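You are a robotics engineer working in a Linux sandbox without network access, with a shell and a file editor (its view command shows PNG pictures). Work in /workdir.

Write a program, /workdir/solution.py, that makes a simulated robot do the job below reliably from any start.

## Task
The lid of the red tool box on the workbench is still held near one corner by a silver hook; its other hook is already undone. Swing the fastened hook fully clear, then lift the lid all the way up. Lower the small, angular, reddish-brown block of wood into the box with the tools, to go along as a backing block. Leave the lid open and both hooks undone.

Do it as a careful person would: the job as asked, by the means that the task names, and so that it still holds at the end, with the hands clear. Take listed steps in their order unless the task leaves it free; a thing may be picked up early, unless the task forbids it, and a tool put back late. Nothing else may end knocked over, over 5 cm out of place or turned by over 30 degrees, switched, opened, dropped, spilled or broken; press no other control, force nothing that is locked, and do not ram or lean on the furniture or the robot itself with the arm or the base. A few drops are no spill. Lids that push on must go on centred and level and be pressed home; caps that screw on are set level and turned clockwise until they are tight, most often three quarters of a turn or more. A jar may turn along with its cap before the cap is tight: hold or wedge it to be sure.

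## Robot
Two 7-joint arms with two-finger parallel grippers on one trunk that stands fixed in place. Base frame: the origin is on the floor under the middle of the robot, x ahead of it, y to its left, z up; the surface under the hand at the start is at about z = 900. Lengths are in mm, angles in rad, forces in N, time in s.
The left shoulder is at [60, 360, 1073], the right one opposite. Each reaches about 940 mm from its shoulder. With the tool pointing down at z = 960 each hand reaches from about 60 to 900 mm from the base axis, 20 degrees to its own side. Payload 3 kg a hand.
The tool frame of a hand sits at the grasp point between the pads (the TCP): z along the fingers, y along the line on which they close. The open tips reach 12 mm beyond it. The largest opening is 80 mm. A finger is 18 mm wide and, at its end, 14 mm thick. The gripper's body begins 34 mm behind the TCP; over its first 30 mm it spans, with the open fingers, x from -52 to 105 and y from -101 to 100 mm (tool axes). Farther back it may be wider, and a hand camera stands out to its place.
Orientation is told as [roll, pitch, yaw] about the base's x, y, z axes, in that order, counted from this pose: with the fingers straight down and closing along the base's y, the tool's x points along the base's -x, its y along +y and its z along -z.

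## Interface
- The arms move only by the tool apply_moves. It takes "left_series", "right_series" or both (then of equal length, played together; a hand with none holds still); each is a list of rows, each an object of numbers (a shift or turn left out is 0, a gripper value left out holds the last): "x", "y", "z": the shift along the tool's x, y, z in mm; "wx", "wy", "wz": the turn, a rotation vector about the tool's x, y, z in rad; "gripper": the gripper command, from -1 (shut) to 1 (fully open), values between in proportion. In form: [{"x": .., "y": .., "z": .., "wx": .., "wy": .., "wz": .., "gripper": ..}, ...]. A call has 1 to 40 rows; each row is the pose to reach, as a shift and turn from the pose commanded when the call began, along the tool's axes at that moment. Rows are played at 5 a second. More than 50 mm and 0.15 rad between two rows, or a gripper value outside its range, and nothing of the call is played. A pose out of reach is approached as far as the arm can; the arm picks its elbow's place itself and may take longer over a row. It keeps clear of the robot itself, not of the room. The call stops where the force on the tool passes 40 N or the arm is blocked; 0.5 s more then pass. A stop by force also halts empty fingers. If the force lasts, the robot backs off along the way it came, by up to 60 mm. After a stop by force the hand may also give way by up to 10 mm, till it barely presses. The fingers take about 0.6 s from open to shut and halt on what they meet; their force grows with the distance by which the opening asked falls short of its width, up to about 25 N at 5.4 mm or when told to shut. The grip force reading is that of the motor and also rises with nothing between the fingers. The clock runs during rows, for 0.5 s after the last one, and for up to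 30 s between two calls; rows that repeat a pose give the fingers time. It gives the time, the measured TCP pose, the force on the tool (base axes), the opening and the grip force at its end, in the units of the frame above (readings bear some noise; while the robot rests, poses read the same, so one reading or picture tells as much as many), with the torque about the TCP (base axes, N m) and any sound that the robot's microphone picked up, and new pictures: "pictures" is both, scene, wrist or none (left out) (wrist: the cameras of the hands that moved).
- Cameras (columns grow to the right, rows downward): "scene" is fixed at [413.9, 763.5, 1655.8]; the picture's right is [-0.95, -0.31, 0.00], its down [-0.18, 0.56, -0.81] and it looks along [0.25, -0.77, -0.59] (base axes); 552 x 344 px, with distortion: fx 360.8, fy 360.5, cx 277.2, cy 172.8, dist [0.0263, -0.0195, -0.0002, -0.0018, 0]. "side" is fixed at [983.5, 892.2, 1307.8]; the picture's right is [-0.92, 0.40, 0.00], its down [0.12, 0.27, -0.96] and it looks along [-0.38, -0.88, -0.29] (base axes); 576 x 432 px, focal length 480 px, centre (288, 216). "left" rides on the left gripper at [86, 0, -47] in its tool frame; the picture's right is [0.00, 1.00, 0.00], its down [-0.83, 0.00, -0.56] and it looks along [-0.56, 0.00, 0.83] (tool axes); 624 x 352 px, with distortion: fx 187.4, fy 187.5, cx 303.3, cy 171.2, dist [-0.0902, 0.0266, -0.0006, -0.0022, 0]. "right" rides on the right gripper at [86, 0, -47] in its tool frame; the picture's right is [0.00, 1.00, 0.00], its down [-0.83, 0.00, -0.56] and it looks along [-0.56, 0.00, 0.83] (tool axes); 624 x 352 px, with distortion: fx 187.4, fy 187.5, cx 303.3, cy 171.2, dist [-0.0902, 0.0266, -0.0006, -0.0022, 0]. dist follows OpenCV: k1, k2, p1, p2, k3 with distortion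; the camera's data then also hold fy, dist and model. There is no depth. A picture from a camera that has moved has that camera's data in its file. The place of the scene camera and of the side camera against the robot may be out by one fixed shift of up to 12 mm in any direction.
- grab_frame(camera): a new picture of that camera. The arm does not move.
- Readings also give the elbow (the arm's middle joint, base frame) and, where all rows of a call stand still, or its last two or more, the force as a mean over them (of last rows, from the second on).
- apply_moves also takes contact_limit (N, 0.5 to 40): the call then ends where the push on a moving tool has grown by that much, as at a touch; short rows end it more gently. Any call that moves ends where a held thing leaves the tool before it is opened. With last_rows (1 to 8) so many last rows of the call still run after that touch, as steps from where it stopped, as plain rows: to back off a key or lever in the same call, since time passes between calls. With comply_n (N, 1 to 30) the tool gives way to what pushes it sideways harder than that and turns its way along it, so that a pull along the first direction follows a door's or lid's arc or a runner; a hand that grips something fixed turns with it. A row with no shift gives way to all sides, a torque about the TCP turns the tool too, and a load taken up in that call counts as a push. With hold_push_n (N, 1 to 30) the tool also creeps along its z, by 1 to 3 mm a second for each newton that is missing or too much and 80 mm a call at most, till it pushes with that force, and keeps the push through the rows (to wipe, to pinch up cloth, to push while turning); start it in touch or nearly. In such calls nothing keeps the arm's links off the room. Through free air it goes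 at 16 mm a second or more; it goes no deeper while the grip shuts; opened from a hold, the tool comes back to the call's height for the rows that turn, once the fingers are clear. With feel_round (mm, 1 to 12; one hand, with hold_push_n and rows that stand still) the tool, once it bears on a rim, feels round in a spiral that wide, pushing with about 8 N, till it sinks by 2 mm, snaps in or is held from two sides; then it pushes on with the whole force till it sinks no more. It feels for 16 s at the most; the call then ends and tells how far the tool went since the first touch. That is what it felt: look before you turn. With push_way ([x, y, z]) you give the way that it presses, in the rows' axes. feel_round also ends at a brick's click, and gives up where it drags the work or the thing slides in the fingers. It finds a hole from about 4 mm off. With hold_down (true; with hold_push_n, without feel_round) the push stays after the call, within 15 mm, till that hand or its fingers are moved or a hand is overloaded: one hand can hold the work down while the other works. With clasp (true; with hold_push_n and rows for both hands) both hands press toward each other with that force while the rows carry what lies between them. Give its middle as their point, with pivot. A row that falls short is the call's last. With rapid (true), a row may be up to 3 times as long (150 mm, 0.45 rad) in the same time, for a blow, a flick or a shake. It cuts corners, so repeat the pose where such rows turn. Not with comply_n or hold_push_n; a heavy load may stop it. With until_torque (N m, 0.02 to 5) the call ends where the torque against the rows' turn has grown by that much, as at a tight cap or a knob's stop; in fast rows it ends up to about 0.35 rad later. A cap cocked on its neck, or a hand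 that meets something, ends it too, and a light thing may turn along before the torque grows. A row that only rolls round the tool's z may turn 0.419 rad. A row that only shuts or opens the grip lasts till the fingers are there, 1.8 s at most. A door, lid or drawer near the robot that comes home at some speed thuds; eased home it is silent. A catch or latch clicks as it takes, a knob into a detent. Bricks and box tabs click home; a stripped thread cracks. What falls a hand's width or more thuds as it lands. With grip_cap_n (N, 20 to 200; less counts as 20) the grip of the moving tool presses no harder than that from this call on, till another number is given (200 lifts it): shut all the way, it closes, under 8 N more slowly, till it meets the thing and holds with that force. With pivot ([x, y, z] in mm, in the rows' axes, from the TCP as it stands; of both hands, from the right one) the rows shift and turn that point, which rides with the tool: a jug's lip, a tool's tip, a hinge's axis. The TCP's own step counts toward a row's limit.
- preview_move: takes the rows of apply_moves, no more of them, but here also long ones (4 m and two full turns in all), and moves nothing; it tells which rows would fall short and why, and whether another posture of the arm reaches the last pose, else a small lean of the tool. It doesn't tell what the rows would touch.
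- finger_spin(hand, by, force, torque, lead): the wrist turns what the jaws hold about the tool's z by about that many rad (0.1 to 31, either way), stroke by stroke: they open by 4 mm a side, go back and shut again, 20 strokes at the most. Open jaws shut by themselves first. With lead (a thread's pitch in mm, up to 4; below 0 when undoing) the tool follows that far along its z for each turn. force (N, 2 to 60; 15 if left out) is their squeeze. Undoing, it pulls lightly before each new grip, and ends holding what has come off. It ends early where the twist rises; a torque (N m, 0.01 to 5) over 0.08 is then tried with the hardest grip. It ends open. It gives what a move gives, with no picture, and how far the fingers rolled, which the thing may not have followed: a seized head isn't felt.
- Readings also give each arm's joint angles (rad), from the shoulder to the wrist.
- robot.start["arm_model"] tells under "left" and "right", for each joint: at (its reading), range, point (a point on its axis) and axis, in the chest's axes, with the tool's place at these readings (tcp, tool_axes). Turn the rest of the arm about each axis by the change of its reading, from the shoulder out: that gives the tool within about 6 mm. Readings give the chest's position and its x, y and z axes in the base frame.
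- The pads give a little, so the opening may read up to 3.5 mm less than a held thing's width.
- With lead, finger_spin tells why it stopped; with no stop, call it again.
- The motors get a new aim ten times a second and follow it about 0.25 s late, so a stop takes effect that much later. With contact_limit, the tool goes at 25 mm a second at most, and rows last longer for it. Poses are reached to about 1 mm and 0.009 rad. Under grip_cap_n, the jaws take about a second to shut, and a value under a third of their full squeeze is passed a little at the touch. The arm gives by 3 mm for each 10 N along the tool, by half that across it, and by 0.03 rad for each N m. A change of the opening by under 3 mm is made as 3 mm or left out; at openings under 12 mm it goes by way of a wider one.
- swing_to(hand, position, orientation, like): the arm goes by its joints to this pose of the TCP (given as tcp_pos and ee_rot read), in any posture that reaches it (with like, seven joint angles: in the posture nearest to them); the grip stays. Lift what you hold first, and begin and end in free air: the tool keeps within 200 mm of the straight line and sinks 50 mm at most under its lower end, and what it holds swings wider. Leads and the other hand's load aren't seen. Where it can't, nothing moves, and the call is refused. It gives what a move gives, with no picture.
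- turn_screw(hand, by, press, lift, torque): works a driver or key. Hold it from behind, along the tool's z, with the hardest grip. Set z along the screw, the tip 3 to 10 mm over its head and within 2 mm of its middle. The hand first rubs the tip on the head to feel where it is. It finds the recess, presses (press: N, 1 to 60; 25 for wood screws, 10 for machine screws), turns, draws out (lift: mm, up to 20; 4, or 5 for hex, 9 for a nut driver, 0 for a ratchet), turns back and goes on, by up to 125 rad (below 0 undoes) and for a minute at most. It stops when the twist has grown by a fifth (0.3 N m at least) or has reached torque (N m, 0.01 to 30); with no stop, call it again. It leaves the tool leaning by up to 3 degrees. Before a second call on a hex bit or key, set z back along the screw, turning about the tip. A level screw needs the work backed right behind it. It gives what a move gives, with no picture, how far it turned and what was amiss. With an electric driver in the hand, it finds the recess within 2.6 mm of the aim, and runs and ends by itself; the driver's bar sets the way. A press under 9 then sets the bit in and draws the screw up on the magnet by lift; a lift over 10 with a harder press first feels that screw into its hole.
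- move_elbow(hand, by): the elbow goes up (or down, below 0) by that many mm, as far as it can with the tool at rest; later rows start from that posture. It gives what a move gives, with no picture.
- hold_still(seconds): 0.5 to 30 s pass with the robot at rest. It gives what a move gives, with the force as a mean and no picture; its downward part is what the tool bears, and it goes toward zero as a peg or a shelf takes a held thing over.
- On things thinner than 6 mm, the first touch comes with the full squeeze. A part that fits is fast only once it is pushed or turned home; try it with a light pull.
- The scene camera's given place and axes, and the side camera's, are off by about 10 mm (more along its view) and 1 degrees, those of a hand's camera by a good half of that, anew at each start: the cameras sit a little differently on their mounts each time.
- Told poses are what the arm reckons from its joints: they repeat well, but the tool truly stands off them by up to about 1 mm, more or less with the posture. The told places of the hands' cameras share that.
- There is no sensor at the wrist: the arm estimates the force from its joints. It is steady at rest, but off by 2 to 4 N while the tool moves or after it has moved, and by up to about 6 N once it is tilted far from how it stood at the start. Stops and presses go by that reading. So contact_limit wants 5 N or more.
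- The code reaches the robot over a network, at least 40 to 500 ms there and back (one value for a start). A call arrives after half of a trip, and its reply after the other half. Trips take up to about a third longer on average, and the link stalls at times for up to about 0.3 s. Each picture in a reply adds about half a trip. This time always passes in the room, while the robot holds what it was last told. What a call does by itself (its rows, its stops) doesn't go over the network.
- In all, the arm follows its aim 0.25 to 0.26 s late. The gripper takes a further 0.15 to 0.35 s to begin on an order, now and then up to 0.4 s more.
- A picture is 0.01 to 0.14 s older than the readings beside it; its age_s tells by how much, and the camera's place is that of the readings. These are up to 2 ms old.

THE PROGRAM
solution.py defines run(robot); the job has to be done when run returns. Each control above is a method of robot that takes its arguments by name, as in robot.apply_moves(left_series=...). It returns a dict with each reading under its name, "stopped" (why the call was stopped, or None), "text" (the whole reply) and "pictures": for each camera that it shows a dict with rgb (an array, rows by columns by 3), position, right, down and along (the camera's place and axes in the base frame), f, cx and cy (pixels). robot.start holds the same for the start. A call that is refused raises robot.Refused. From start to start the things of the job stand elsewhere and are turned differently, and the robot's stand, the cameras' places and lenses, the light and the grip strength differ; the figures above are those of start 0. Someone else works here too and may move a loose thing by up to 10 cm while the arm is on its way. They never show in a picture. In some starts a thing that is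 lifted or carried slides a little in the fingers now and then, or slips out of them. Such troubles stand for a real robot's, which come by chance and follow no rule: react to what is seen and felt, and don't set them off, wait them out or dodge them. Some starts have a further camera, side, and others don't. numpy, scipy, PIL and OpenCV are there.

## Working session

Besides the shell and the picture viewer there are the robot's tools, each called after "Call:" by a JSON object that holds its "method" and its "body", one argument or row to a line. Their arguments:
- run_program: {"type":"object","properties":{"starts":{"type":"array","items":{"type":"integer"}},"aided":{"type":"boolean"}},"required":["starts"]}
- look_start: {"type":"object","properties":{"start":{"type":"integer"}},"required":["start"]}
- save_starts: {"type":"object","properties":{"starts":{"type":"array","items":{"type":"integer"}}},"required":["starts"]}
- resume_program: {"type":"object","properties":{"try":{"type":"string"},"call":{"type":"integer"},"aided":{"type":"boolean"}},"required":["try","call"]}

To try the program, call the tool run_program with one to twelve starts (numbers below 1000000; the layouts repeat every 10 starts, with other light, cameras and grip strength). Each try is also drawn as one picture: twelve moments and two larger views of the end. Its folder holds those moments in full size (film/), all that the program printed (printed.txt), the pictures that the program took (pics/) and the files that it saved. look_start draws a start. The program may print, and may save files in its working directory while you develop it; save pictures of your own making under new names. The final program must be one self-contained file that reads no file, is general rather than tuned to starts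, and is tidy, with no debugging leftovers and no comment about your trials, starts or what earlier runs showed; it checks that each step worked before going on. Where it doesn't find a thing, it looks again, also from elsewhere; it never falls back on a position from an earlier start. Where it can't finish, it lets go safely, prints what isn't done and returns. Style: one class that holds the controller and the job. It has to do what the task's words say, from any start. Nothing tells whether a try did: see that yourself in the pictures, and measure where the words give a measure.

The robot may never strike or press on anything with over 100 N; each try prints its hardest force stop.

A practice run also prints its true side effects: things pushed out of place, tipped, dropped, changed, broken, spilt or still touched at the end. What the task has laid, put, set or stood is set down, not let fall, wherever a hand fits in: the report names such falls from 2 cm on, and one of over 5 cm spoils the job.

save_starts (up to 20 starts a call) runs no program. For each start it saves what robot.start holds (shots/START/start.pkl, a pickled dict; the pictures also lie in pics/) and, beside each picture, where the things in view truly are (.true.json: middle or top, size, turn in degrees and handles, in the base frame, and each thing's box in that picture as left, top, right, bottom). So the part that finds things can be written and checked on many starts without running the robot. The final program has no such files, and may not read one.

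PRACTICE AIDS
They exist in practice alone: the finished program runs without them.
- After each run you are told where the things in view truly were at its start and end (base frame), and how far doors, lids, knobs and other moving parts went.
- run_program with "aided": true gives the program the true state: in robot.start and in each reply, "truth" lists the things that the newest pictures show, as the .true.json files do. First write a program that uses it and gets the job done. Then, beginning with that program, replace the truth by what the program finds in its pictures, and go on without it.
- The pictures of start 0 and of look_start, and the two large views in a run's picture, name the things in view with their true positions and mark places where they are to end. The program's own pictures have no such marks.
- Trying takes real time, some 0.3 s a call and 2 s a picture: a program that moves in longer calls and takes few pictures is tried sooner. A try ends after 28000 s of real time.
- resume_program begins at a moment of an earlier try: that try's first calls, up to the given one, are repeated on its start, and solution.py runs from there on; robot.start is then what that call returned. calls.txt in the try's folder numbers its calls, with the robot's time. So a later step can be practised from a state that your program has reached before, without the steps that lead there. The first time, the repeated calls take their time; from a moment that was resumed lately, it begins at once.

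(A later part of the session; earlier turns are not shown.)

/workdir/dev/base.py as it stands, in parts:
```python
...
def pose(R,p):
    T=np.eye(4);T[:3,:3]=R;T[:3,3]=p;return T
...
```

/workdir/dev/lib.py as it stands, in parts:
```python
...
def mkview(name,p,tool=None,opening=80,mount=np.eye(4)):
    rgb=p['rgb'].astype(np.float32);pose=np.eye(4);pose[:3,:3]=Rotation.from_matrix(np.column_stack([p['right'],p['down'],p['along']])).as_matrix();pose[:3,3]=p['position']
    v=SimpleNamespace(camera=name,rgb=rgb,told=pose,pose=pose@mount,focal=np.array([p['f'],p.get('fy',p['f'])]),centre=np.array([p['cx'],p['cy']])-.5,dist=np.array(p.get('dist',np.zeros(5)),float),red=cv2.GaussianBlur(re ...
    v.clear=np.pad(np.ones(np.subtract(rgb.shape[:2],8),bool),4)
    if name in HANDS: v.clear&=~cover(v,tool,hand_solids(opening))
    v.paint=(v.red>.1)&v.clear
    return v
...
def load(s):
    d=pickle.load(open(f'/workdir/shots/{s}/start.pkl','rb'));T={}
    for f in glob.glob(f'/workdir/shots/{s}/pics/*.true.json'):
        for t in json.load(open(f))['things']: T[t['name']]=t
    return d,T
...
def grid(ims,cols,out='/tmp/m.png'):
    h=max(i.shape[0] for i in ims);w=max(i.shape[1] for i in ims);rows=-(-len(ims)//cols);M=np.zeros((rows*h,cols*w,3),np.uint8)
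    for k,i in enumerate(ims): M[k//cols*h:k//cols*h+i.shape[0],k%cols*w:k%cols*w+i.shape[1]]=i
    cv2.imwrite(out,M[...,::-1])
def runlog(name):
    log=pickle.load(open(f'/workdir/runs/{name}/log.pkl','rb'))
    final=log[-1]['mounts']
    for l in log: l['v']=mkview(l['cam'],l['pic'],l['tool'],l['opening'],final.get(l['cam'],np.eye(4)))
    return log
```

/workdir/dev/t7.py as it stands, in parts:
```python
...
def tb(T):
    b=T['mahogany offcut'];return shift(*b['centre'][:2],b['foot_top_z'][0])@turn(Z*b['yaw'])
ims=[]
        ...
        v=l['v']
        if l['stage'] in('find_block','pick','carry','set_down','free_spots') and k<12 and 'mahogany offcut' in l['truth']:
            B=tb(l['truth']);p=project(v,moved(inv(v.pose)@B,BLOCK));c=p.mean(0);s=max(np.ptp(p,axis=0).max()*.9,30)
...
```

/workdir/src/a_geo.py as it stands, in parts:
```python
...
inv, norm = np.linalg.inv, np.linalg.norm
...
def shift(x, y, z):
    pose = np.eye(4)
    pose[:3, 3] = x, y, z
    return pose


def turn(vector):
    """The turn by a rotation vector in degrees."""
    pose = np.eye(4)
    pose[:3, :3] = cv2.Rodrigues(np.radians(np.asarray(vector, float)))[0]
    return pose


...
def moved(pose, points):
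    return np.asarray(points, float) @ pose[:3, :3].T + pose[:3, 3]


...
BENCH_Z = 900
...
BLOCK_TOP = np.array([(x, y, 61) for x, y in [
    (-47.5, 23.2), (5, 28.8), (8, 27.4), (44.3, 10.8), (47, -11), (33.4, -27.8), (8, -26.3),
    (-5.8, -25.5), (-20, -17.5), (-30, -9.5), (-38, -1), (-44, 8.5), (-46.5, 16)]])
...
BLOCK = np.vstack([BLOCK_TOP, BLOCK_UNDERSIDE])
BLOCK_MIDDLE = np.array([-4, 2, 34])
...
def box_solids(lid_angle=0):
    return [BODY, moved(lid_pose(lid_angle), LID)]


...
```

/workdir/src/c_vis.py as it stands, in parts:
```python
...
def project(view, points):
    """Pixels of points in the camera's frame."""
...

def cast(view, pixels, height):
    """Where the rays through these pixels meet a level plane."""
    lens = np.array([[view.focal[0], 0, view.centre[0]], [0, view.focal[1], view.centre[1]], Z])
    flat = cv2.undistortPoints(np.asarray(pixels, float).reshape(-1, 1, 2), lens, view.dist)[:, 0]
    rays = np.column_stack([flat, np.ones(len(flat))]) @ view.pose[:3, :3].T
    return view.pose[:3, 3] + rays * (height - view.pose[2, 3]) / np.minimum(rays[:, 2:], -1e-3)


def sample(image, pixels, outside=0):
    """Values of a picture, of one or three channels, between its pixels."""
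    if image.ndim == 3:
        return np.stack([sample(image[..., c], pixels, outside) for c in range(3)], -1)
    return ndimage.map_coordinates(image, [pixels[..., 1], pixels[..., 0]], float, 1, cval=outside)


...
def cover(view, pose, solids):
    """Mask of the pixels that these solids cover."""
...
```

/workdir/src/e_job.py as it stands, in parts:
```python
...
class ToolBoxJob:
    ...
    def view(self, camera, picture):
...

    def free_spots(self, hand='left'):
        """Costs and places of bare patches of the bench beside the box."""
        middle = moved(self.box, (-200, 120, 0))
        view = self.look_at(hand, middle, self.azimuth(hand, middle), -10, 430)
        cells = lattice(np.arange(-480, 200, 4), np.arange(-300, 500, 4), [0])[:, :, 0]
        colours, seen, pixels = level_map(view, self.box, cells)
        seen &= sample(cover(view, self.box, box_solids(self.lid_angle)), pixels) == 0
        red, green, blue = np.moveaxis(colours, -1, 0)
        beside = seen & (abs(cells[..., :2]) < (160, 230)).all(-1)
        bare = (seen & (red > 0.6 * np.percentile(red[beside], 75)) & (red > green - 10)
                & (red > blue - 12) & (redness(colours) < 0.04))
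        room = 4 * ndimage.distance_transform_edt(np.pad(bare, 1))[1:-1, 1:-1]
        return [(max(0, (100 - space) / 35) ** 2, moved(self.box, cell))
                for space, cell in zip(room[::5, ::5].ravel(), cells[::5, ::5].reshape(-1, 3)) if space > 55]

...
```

View /tmp/m.png

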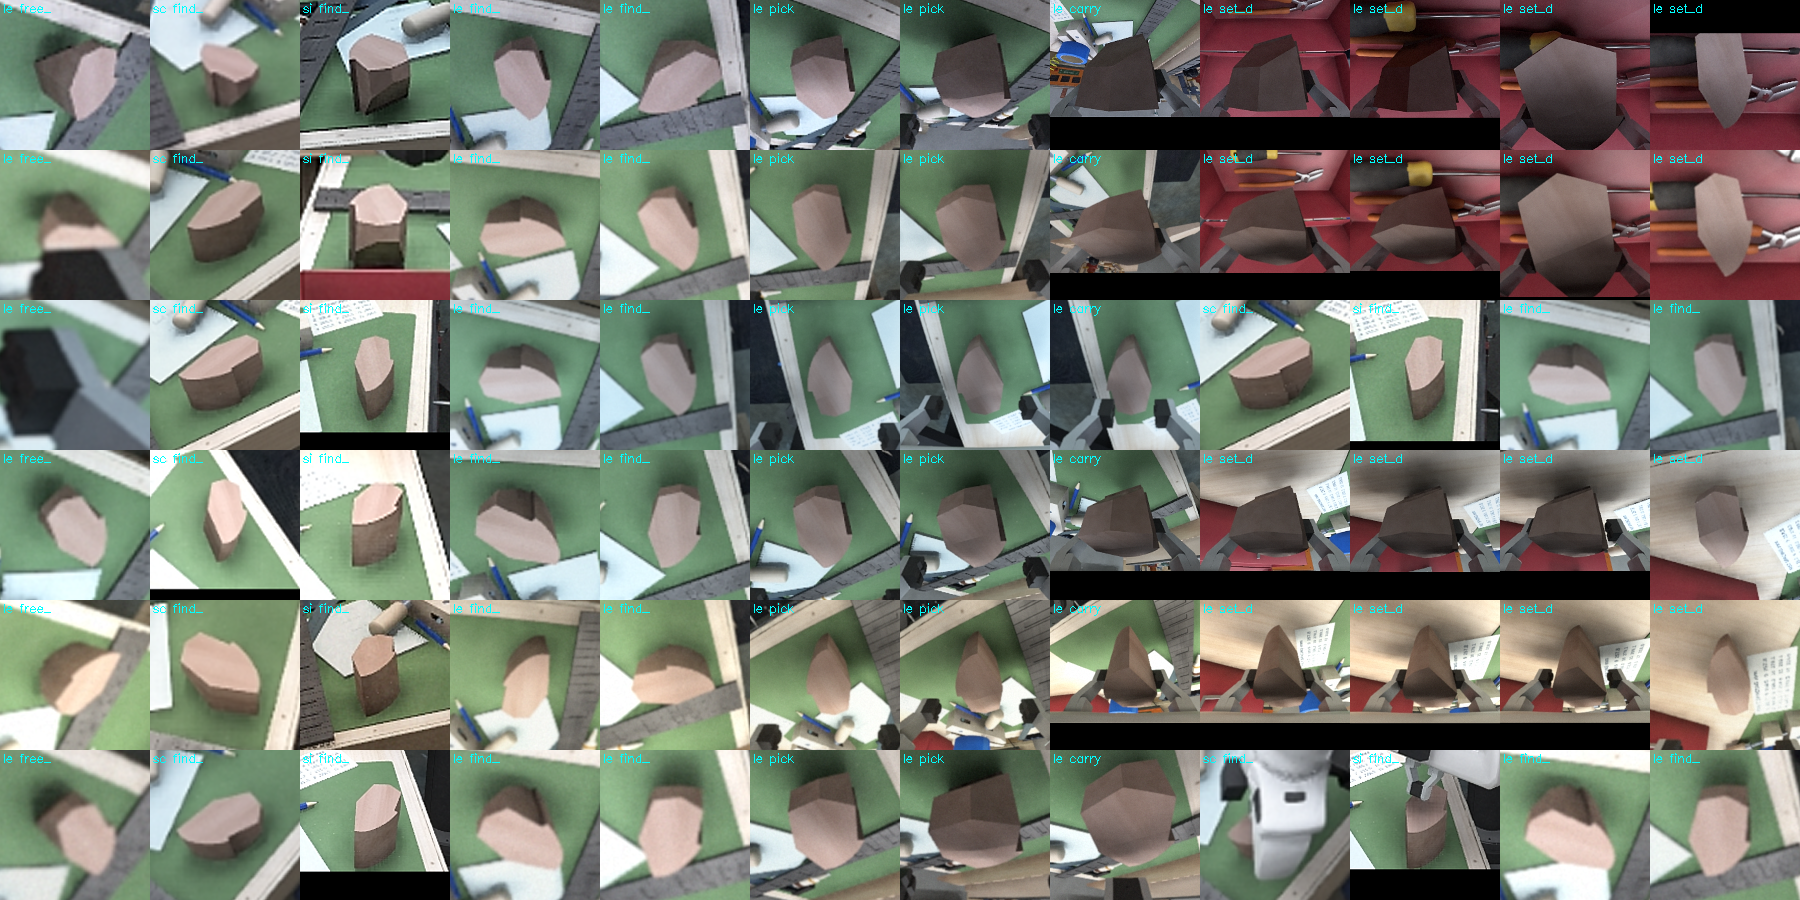

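```bash
cd /workdir/dev; cat > t8.py <<'E'
from lib import *
def tb(T):
    b=T['mahogany offcut'];return shift(*b['centre'][:2],b['foot_top_z'][0])@turn(Z*b['yaw'])
def chroma(rgb):
    L=np.log(cv2.GaussianBlur(rgb,(0,0),.8)+6);return L[...,0]-L[...,1],L[...,1]-L[...,2]
for r in sys.argv[1:]:
    log=runlog(r)
    for i,l in enumerate(log):
        v=l['v']
        if l['stage'] in('find_block','pick','set_down') and 'mahogany offcut' in l['truth'] and l['truth']['mahogany offcut']['tilt']<3:
            B=tb(l['truth']);m=ndimage.binary_erosion(cover(v,B,[BLOCK])&v.clear,iterations=2);top=ndimage.binary_erosion(cover(v,B,[BLOCK_TOP]),iterations=2)&m
            if m.sum()<50 or not top.any(): continue
            a,b=chroma(v.rgb);s=m&~ndimage.binary_dilation(top,iterations=4)
            pm=ndimage.binary_erosion(cover(v,l['box'],box_solids(105))&v.paint,iterations=2)
            f=lambda k:f"{np.median(a[k]):5.2f} {np.median(b[k]):5.2f} {np.median(v.rgb[k][:,1]):4.0f}" if k.any() else ' '*16
            gm=(v.rgb.max(-1)<250)&(v.rgb.min(-1)>25)&(abs(a)<.13)&(abs(b)<.15)
            fm=~v.clear&gm&np.pad(np.ones(np.subtract(v.clear.shape,10),bool),5)
            print(r[-2:],i,l['cam'][:2],l['stage'][:5],'top',f(top),'side',f(s),'paint',f(pm),'grey',f(gm),'hand',f(fm),'green',f(a<-.15))
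E
python3 t8.py 008_start20 008_start21 010_start22 010_start23 010_start24 010_start25 | awk 'NR%2==0'
```

```text
20 27 si find_ top  0.09  0.00  166 side  0.09  0.07   65 paint  0.79 -0.16   43 grey -0.05 -0.04  101 hand                  green -0.26 -0.05   69
20 29 le find_ top  0.09 -0.03  160 side  0.09  0.05   77 paint                  grey -0.05 -0.07  112 hand -0.05 -0.08  109 green -0.27  0.14  114
20 31 le pick top  0.11 -0.03   74 side  0.12  0.01   59 paint  0.69 -0.11   45 grey -0.00 -0.03  115 hand -0.05 -0.07  108 green -0.28  0.19  115
20 34 le set_d top  0.31 -0.03   38 side  0.31 -0.01   35 paint  0.78 -0.18   41 grey  0.02 -0.06   45 hand  0.11 -0.11   50 green                 
21 21 si find_ top  0.11  0.03  204 side  0.11  0.15   74 paint  0.85 -0.13   48 grey -0.03 -0.02  106 hand                  green -0.23  0.24  153
21 23 le find_ top  0.13  0.04  183 side  0.12  0.12   82 paint                  grey -0.02  0.01  112 hand -0.01 -0.00  114 green -0.23  0.25  145
21 25 le pick top  0.14  0.05  102 side  0.16  0.10   79 paint                  grey -0.02  0.01  101 hand -0.01  0.01  100 green -0.23  0.27  111
21 28 le set_d top  0.18  0.06   48 side  0.38  0.05   48 paint  0.73 -0.08   52 grey  0.05  0.02   58 hand  0.12 -0.02   56 green                 
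22 21 si find_ top  0.11  0.05  186 side  0.11  0.12   82 paint  0.89 -0.13   48 grey -0.03 -0.00  114 hand                  green -0.24  0.01  116
22 23 le find_ top  0.05 -0.01  152 side  0.05  0.03   76 paint                  grey -0.07 -0.05  115 hand -0.06 -0.05  110 green -0.20 -0.06   78
22 25 le pick top  0.06 -0.01  111 side  0.04  0.04   88 paint                  grey -0.09 -0.04  133 hand -0.10 -0.04  152 green -0.21 -0.05   87
22 28 si find_ top  0.11  0.05  183 side  0.11  0.12   81 paint  0.87 -0.13   44 grey -0.03 -0.00  113 hand                  green -0.24  0.01  115
22 30 le find_ top  0.05 -0.01  155 side  0.06  0.02   84 paint                  grey -0.06 -0.05  117 hand -0.06 -0.05  112 green -0.19 -0.06   77
22 32 le pick top  0.06 -0.01   93 side  0.03  0.04   71 paint                  grey -0.09 -0.03  123 hand -0.10 -0.04  130 green -0.19 -0.07   85
22 35 si find_ top  0.12  0.05  133 side  0.13  0.09   74 paint  0.90 -0.14   48 grey -0.04 -0.00  118 hand                  green -0.25  0.01  103
22 37 le find_ top  0.05 -0.01  166 side  0.05  0.03   88 paint                  grey -0.06 -0.05  124 hand -0.05 -0.05  119 green -0.19 -0.06   83
22 39 le pick top  0.06 -0.01   84 side  0.06  0.02   72 paint                  grey -0.07 -0.03  105 hand -0.07 -0.04  101 green -0.21 -0.04   78
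22 42 le set_d top  0.11 -0.02   63 side  0.22  0.00   67 paint  0.89 -0.20   36 grey  0.07 -0.03   75 hand  0.07 -0.07   96 green                 
23 22 si find_ top  0.14  0.05  212 side  0.14  0.13  104 paint  0.94 -0.14   57 grey -0.00  0.00  121 hand                  green -0.21  0.25  155
23 24 le find_ top  0.08  0.02  164 side  0.12  0.07   92 paint  0.75 -0.08   53 grey -0.06 -0.00  122 hand -0.05 -0.02  124 green -0.28  0.16  112
23 26 le pick top  0.10  0.03   99 side  0.11  0.07   64 paint                  grey -0.04  0.01  119 hand -0.05 -0.01  111 green -0.29  0.24   92
23 29 le set_d top  0.10  0.03   47 side  0.12  0.07   64 paint  0.81 -0.10   38 grey  0.02  0.04  124 hand -0.00  0.01   85 green -0.28  0.23  134
23 31 le set_d top  0.10  0.03  104 side  0.11  0.07   75 paint  0.80 -0.13   49 grey -0.01  0.02  136 hand -0.06 -0.02  118 green -0.28  0.23  156
23 33 si find_ top  0.16  0.06  139 side  0.20  0.10  111 paint  0.94 -0.14   57 grey -0.00  0.00  121 hand                  green -0.21  0.25  165
23 35 le find_ top  0.09  0.02  165 side  0.20  0.08   73 paint  0.83 -0.15   47 grey -0.05  0.01  118 hand -0.04 -0.02  115 green -0.19 -0.11   75
23 37 ri pick top  0.11  0.02  100 side  0.13  0.05   79 paint  0.79 -0.10   45 grey  0.02  0.02  140 hand -0.04 -0.01  121 green -0.26  0.22  163
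23 40 ri set_d top  0.23  0.01   62 side  0.26  0.03   76 paint  0.84 -0.14   39 grey  0.05 -0.04  124 hand  0.06 -0.05  120 green                 
24 21 si find_ top  0.19  0.12  167 side  0.20  0.20   70 paint  0.94 -0.04   47 grey  0.05  0.07  131 hand                  green -0.18  0.37  127
24 23 le find_ top  0.15  0.12  192 side  0.16  0.18   96 paint                  grey  0.01  0.08  124 hand  0.03  0.09  140 green -0.20  0.33  161
24 25 le pick top  0.17  0.12  109 side  0.18  0.17   84 paint  0.74  0.07   49 grey  0.03  0.08  117 hand  0.02  0.09  116 green -0.21  0.36  146
24 28 le set_d top  0.17  0.13   52 side  0.21  0.18   86 paint  0.85  0.06   53 grey  0.08  0.12  158 hand  0.05  0.12  147 green -0.18  0.32  188
24 30 le set_d top  0.16  0.12  135 side  0.19  0.17   91 paint  0.90 -0.03   53 grey  0.04  0.11  149 hand  0.04  0.11  135 green -0.19  0.32  171
24 32 si find_ top  0.20  0.13  118 side  0.25  0.18   73 paint  0.93 -0.01   43 grey  0.05  0.07  135 hand                  green -0.17  0.36  135
24 34 le find_ top  0.15  0.12  190 side  0.24  0.18  100 paint  0.90 -0.03   56 grey  0.01  0.09  124 hand  0.06  0.10  130 green -0.19  0.32  176
24 36 ri pick top  0.21  0.12  100 side  0.24  0.18   97 paint  0.93  0.02   51 grey  0.07  0.10  163 hand  0.06  0.10  127 green -0.16  0.32  184
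24 39 ri set_d top  0.22  0.12  123 side  0.34  0.13   95 paint  0.83 -0.01   56 grey  0.10  0.08  110 hand  0.13  0.07   62 green                 
25 22 si find_ top  0.12  0.03  193 side  0.13  0.10   89 paint  0.91 -0.15   51 grey -0.02 -0.01  115 hand                  green -0.24  0.24  144
25 24 le find_ top  0.13  0.05  196 side  0.15  0.11   98 paint                  grey -0.02  0.01  114 hand -0.00  0.00  128 green -0.22  0.25  158
25 26 le pick top  0.15  0.05   84 side  0.16  0.10   69 paint                  grey -0.01  0.03  118 hand -0.01  0.01  122 green -0.24  0.28  103
25 29 si find_ top  0.14  0.04  100 side  0.14  0.09   81 paint  0.91 -0.15   49 grey -0.02 -0.01  116 hand                  green -0.25  0.24  115
25 31 le find_ top  0.13  0.05  181 side  0.16  0.11   92 paint                  grey -0.02  0.01  112 hand  0.00  0.01  120 green -0.23  0.25  147
25 33 le pick top  0.14  0.05   94 side  0.16  0.10   74 paint                  grey -0.01  0.02  120 hand -0.01  0.01  126 green -0.24  0.28  111
25 36 le set_d top  0.17  0.09   59 side  0.20  0.13   53 paint  0.87 -0.06   44 grey  0.10  0.09  119 hand  0.02  0.03  117 green -0.64 -0.64   87
25 38 le set_d top  0.14  0.05  134 side  0.16  0.06   98 paint  0.82 -0.09   50 grey  0.02  0.04  145 hand -0.01  0.01  123 green -0.22  0.25  175
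25 40 si find_ top  0.14  0.04  132 side  0.19  0.08  100 paint  0.91 -0.15   49 grey -0.02 -0.01  114 hand                  green -0.24  0.24  153
25 42 le find_ top  0.13  0.05  181 side  0.24  0.11   87 paint  0.88 -0.11   50 grey -0.02  0.03  109 hand  0.00  0.00  115 green -0.21  0.24  161
25 44 ri pick top  0.14  0.04  125 side  0.15  0.08   84 paint  0.80 -0.05   44 grey  0.04  0.04  135 hand  0.00  0.01  119 green -0.22  0.23  181
25 47 ri set_d top  0.20  0.04   87 side  0.31  0.06   75 paint  0.92 -0.13   45 grey  0.06 -0.01  100 hand  0.04 -0.03  129 green                 
```

```bash
cd /workdir/dev; cat > t9.py <<'E'
from lib import *
def chroma(rgb):
    L=np.log(cv2.GaussianBlur(rgb,(0,0),.8)+6);return L[...,0]-L[...,1],L[...,1]-L[...,2]
ims=[]
for r in sys.argv[1:]:
    r,*idx=r.split(':');log=runlog(r)
    for i in idx:
        v=log[int(i)]['v'];a,b=chroma(v.rgb)
        gm=(v.rgb.max(-1)<250)&(v.rgb.min(-1)>25)&(abs(a)<.13)&(abs(b)<.15)
        a=a-np.median(a[gm]);b=b-np.median(b[gm])
        g=lambda x:np.repeat(x.clip(0,255).astype(np.uint8)[...,None],3,-1)
        ims+=[v.rgb.astype(np.uint8),g(a*1000),g((a-b)*1000+100)]
grid(ims,3)
E
python3 t9.py 010_start24:20:22:33 010_start22:22
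```

```text
(no output)
```

View /tmp/m.png

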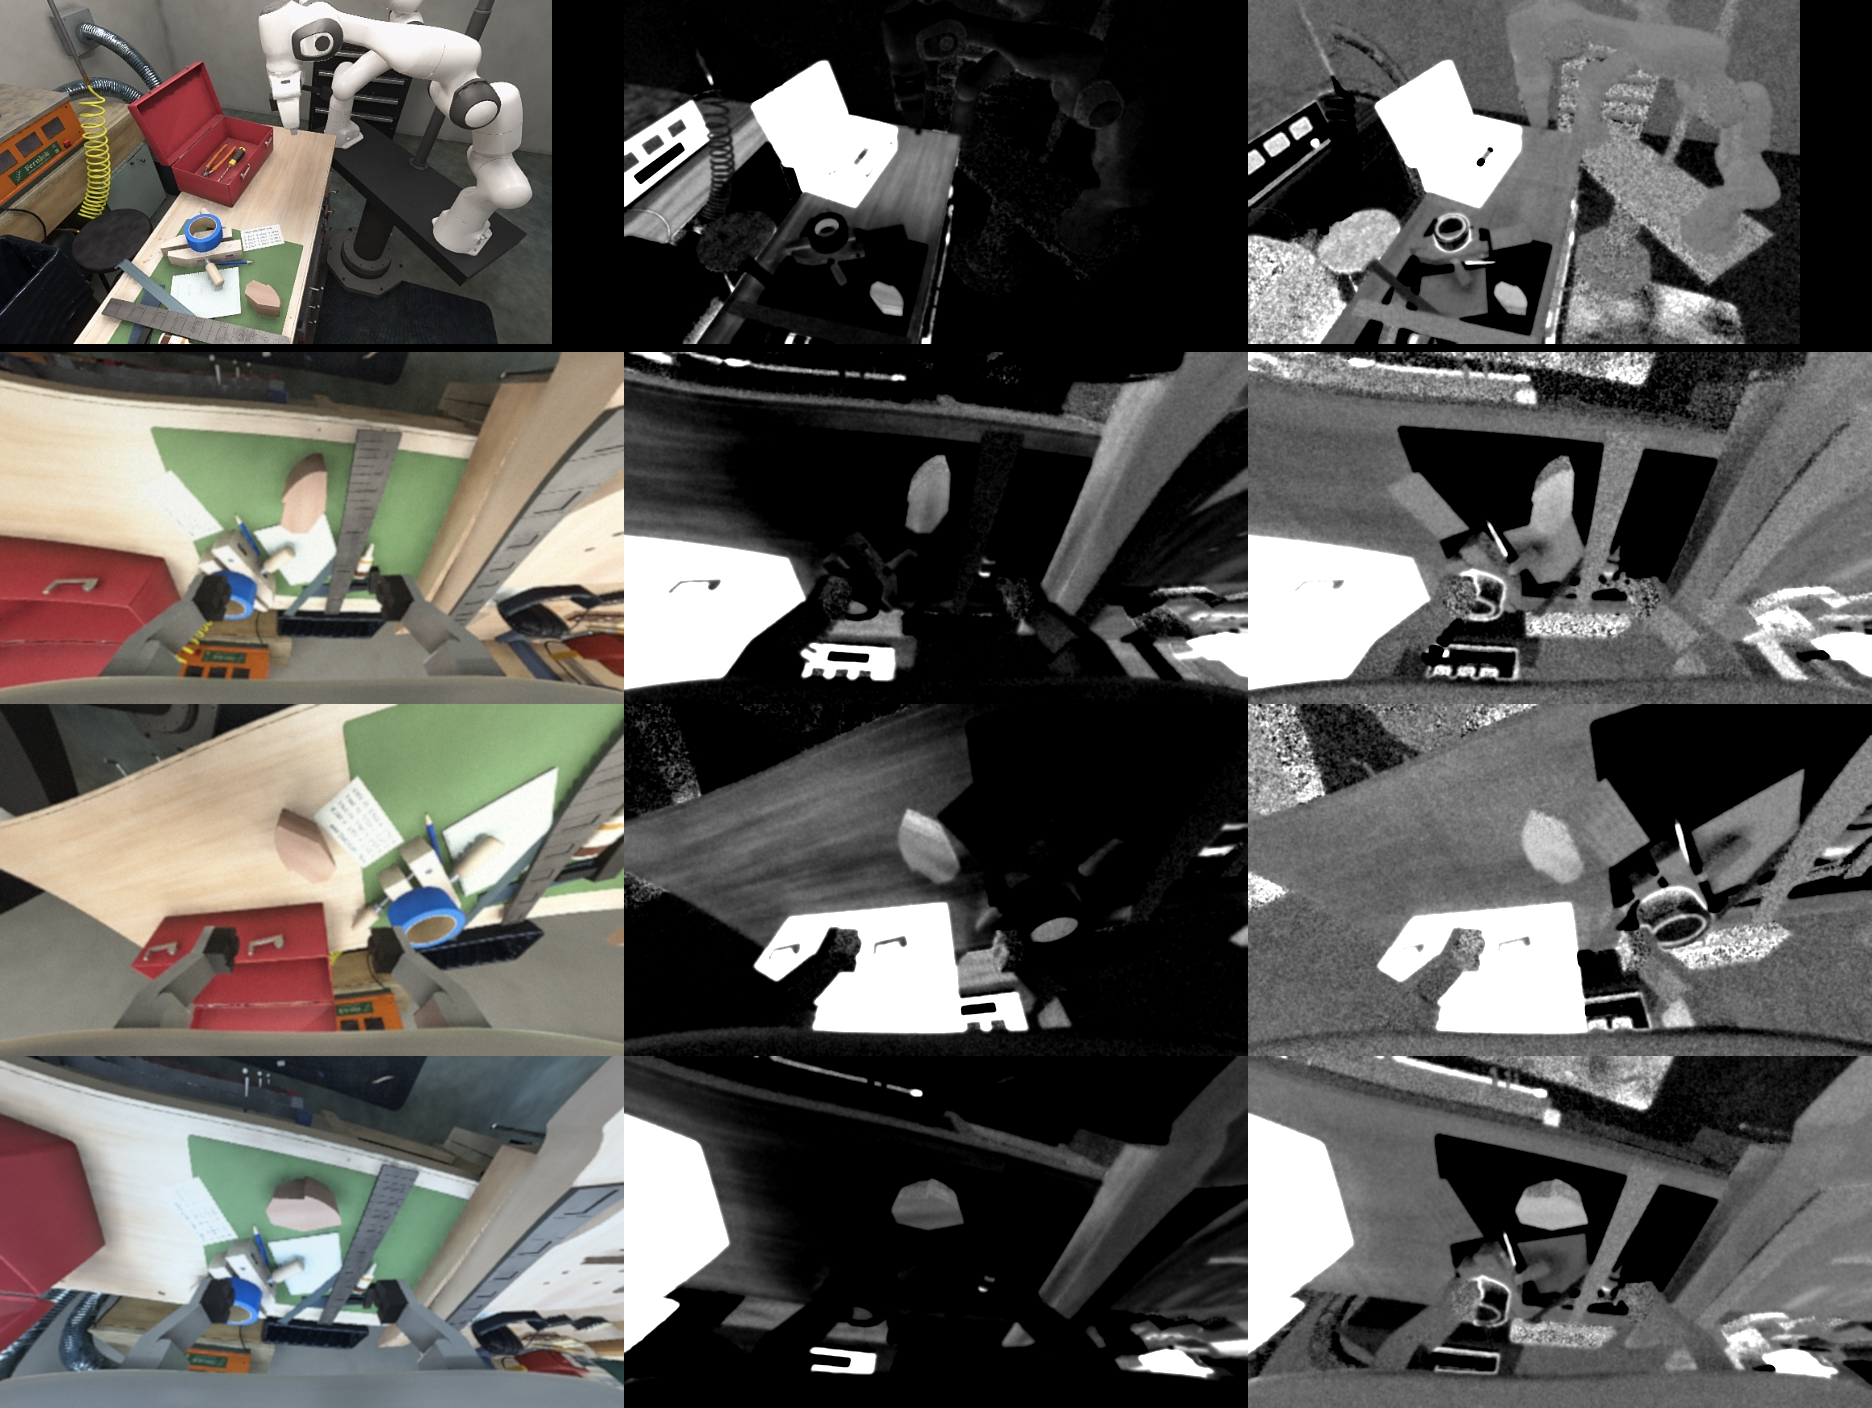

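```bash
cd /workdir/dev; python3 - <<'E'
from lib import *
for s in (0,4,9):
    d,T=load(s);print('--',s)
    for n,t in T.items():
        if 'hook' not in n: print(n,{k:v for k,v in t.items() if k in('centre','size','yaw','foot_top_z')})
ims=[]
for s in (0,4,9):
    d,T=load(s);ims+=[d['pictures'][c]['rgb'] for c in ('scene','side','left')]
grid(ims,3)
E
```

```text
-- 0
red tool box lid {'centre': [659.0, -159.0, 1049.0]}
mahogany offcut {'centre': [882.0, 373.0, 933.0], 'size': [95.0, 57.0, 61.0], 'yaw': -180.0, 'foot_top_z': [902.0, 963.0]}
red tool box {'centre': [659.0, -160.0, 957.0], 'size': [226.0, 360.0, 115.0], 'yaw': -47.0, 'foot_top_z': [900.0, 1015.0]}
-- 4
red tool box lid {'centre': [699.0, -251.0, 1049.0]}
mahogany offcut {'centre': [835.0, 295.0, 933.0], 'size': [95.0, 57.0, 61.0], 'yaw': -43.0, 'foot_top_z': [902.0, 963.0]}
red tool box {'centre': [699.0, -251.0, 957.0], 'size': [226.0, 360.0, 115.0], 'yaw': -53.0, 'foot_top_z': [900.0, 1015.0]}
-- 9
red tool box lid {'centre': [480.0, -114.0, 1049.0]}
mahogany offcut {'centre': [811.0, 309.0, 933.0], 'size': [95.0, 57.0, 61.0], 'yaw': 62.0, 'foot_top_z': [902.0, 963.0]}
red tool box {'centre': [480.0, -114.0, 957.0], 'size': [226.0, 360.0, 115.0], 'yaw': -43.0, 'foot_top_z': [900.0, 1015.0]}
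```

View /tmp/m.png

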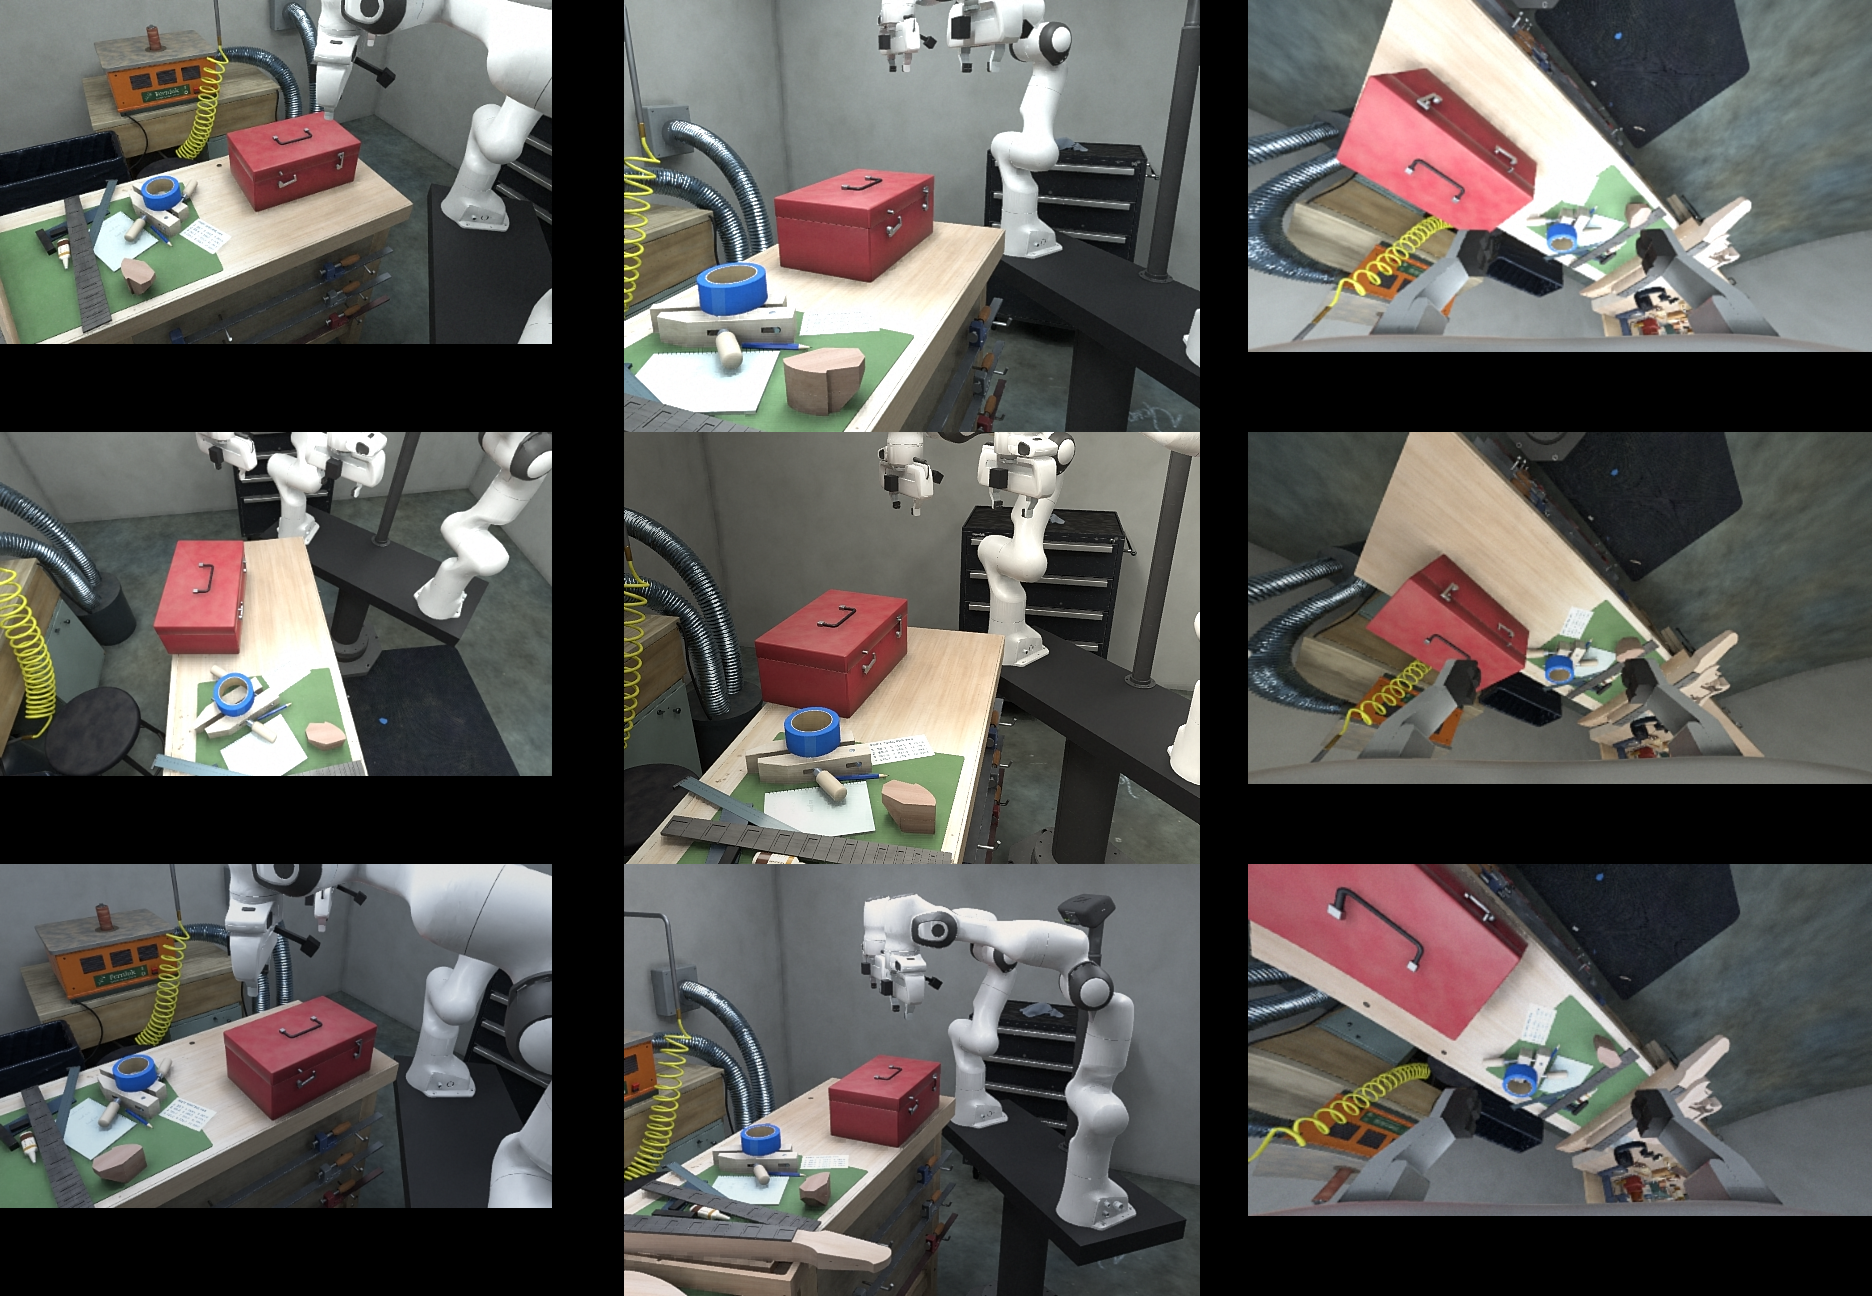

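```bash
cd /workdir; python3 - <<'E'
import re
p='src/c_vis.py';s=open(p).read()
old=s[s.index('def cast('):s.index('def sample(')]
new='''def unbend(view, pixels):
    """Rays through these pixels, in the camera's frame and one unit deep."""
    lens = np.array([[view.focal[0], 0, view.centre[0]], [0, view.focal[1], view.centre[1]], Z])
    flat = cv2.undistortPoints(np.asarray(pixels, float).reshape(-1, 1, 2), lens, view.dist)[:, 0]
    return np.column_stack([flat, np.ones(len(flat))])


def cast(view, pixels, height):
    """Where the rays through these pixels meet a level plane."""
    rays = unbend(view, pixels) @ view.pose[:3, :3].T
    return view.pose[:3, 3] + rays * (height - view.pose[2, 3]) / np.minimum(rays[:, 2:], -1e-3)


'''
open(p,'w').write(s.replace(old,new))
E
cat > src/d_gblock.py <<'E'
# ---------------------------------------------------------------- finding the block

def chroma(rgb):
    """For each pixel, the logarithms of red over green and of green over blue."""
    return -np.diff(np.log(cv2.GaussianBlur(rgb.astype(np.float32), (0, 0), 0.8) + 6), axis=-1)


def colour_cast(rgb):
    """The chroma that grey has in this picture."""
    colours = chroma(rgb)[(rgb.min(-1) > 40) & (rgb.max(-1) < 200)]
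    grey = np.zeros(2)
    for window in (0.2, 0.12, 0.08, 0.08):
        grey = np.median(colours[norm(colours - grey, axis=1) < window], axis=0)
    return grey


def wood_patches(view):
    """Patches of reddish brown, each with how far it reaches along the SPOKES of the picture."""
    warm, yellow = np.moveaxis(chroma(view.rgb) - view.grey, -1, 0)
    wood = ((warm - 0.5 * yellow > 0.062) & (warm > 0.07) & (yellow < 0.22)
            & (warm < 0.3 + 2 * yellow.clip(-0.04, 0.08)) & view.clear)
    wood = cv2.morphologyEx(wood.astype(np.uint8), cv2.MORPH_OPEN, cv2.getStructuringElement(cv2.MORPH_ELLIPSE, (7, 7)))
    hidden = ndimage.binary_dilation(~view.clear, iterations=3)
    patches = []
    for contour in cv2.findContours(wood, cv2.RETR_EXTERNAL, cv2.CHAIN_APPROX_NONE)[0]:
        pixels = contour[:, 0]
        reach = unbend(view, pixels)[:, :2] @ SPOKES * view.focal[0]
        cut = hidden[pixels[:, 1], pixels[:, 0], None] & (reach > reach.max(0) - 1.5)
        patches.append(SimpleNamespace(view=view, reach=reach.max(0) + 1.2, cut=cut.any(0), pixels=pixels,
                                       point=cast(view, pixels.mean(0), BENCH_Z + BLOCK_MIDDLE[2])[0]))
    return patches


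def patch_misses(patch, poses):
    """By how many mm the block's outline, at one or many poses, passes that of the patch."""
    to_camera = inv(patch.view.pose) @ poses
    seen = BLOCK @ np.swapaxes(to_camera[..., :3, :3], -1, -2) + to_camera[..., None, :3, 3]
    depth = np.maximum(seen[..., 2:], 15)
    miss = ((seen[..., :2] / depth @ SPOKES).max(-2) - patch.reach / patch.view.focal[0]) * depth.mean(-2)
    return np.where(patch.cut, np.minimum(miss, 0), miss)
E
sed -i 's/^BLOCK_MIDDLE = .*/&\nSPOKES = np.array([[math.cos(a), math.sin(a)] for a in np.radians(range(0, 360, 12))]).T/' src/a_geo.py
cd dev; python3 - <<'E'
s=open('lib.py').read()
s=s.replace("    for l in log: l['v']=mkview(l['cam'],l['pic'],l['tool'],l['opening'],final.get(l['cam'],np.eye(4)))\n","""    grey={}
    for l in log:
        l['v']=mkview(l['cam'],l['pic'],l['tool'],l['opening'],final.get(l['cam'],np.eye(4)))
        if l['cam'] not in grey: grey[l['cam']]=colour_cast(l['pic']['rgb'])
        l['v'].grey=grey[l['cam']]
""")
s+='''def tb(T):
    b=T['mahogany offcut'];return shift(*b['centre'][:2],b['foot_top_z'][0])@turn(Z*b['yaw'])
'''
open('lib.py','w').write(s)
E
cat > t7.py <<'E'
from lib import *
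ims=[];N=18;S=104
for r in sys.argv[1:]:
    log=runlog(r);k=0
    print(r,{l['cam']:l['v'].grey for l in log})
    for l in log[::1]:
        v=l['v']
        if l['stage'] in('find_block','pick','carry','set_down','free_spots') and k<2*N and 'mahogany offcut' in l['truth']:
            B=tb(l['truth']);p=project(v,moved(inv(v.pose)@B,BLOCK));c=p.mean(0);s=max(np.ptp(p,axis=0).max()*.8,25)
            g=S/2/s;M=np.array([[g,0,S/2-c[0]*g],[0,g,S/2-c[1]*g]])
            im=cv2.warpAffine(v.rgb.astype(np.uint8),M,(S,S),flags=cv2.INTER_CUBIC)
            for q in wood_patches(v): cv2.polylines(im,[np.round((q.pixels*g+M[:,2])*16).astype(np.int32)],True,(0,255,255),1,shift=4)
            cv2.putText(im,l['cam'][:2],(2,10),0,.4,(255,255,0));ims.append(im);k+=1
    ims+=[np.zeros((S,S,3),np.uint8)]*(-k%N)
grid(ims,N)
E
python3 t7.py 008_start20 008_start21 010_start22 010_start23 010_start24 010_start25
```

```text
008_start20 {'scene': array([-0.01, -0.04], dtype=float32), 'right': array([-0.06, -0.05], dtype=float32), 'left': array([-0.08, -0.07], dtype=float32), 'side': array([-0.06, -0.04], dtype=float32)}
008_start21 {'scene': array([-0.01, -0.  ], dtype=float32), 'right': array([-0.02, -0.  ], dtype=float32), 'left': array([-0.04,  0.  ], dtype=float32), 'side': array([-0.03, -0.01], dtype=float32)}
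010_start22 {'scene': array([-0.01, -0.01], dtype=float32), 'right': array([-0.06, -0.02], dtype=float32), 'left': array([-0.11, -0.06], dtype=float32), 'side': array([-0.04, -0.  ], dtype=float32)}
010_start23 {'scene': array([-0.02,  0.  ], dtype=float32), 'right': array([-0.07, -0.03], dtype=float32), 'left': array([-0.08, -0.02], dtype=float32), 'side': array([-0.,  0.], dtype=float32)}
010_start24 {'scene': array([0.02, 0.05], dtype=float32), 'right': array([0.04, 0.08], dtype=float32), 'left': array([-0.  ,  0.08], dtype=float32), 'side': array([0.05, 0.07], dtype=float32)}
010_start25 {'scene': array([-0.03, -0.02], dtype=float32), 'right': array([-0.05, -0.01], dtype=float32), 'left': array([-0.05,  0.01], dtype=float32), 'side': array([-0.02, -0.01], dtype=float32)}
```

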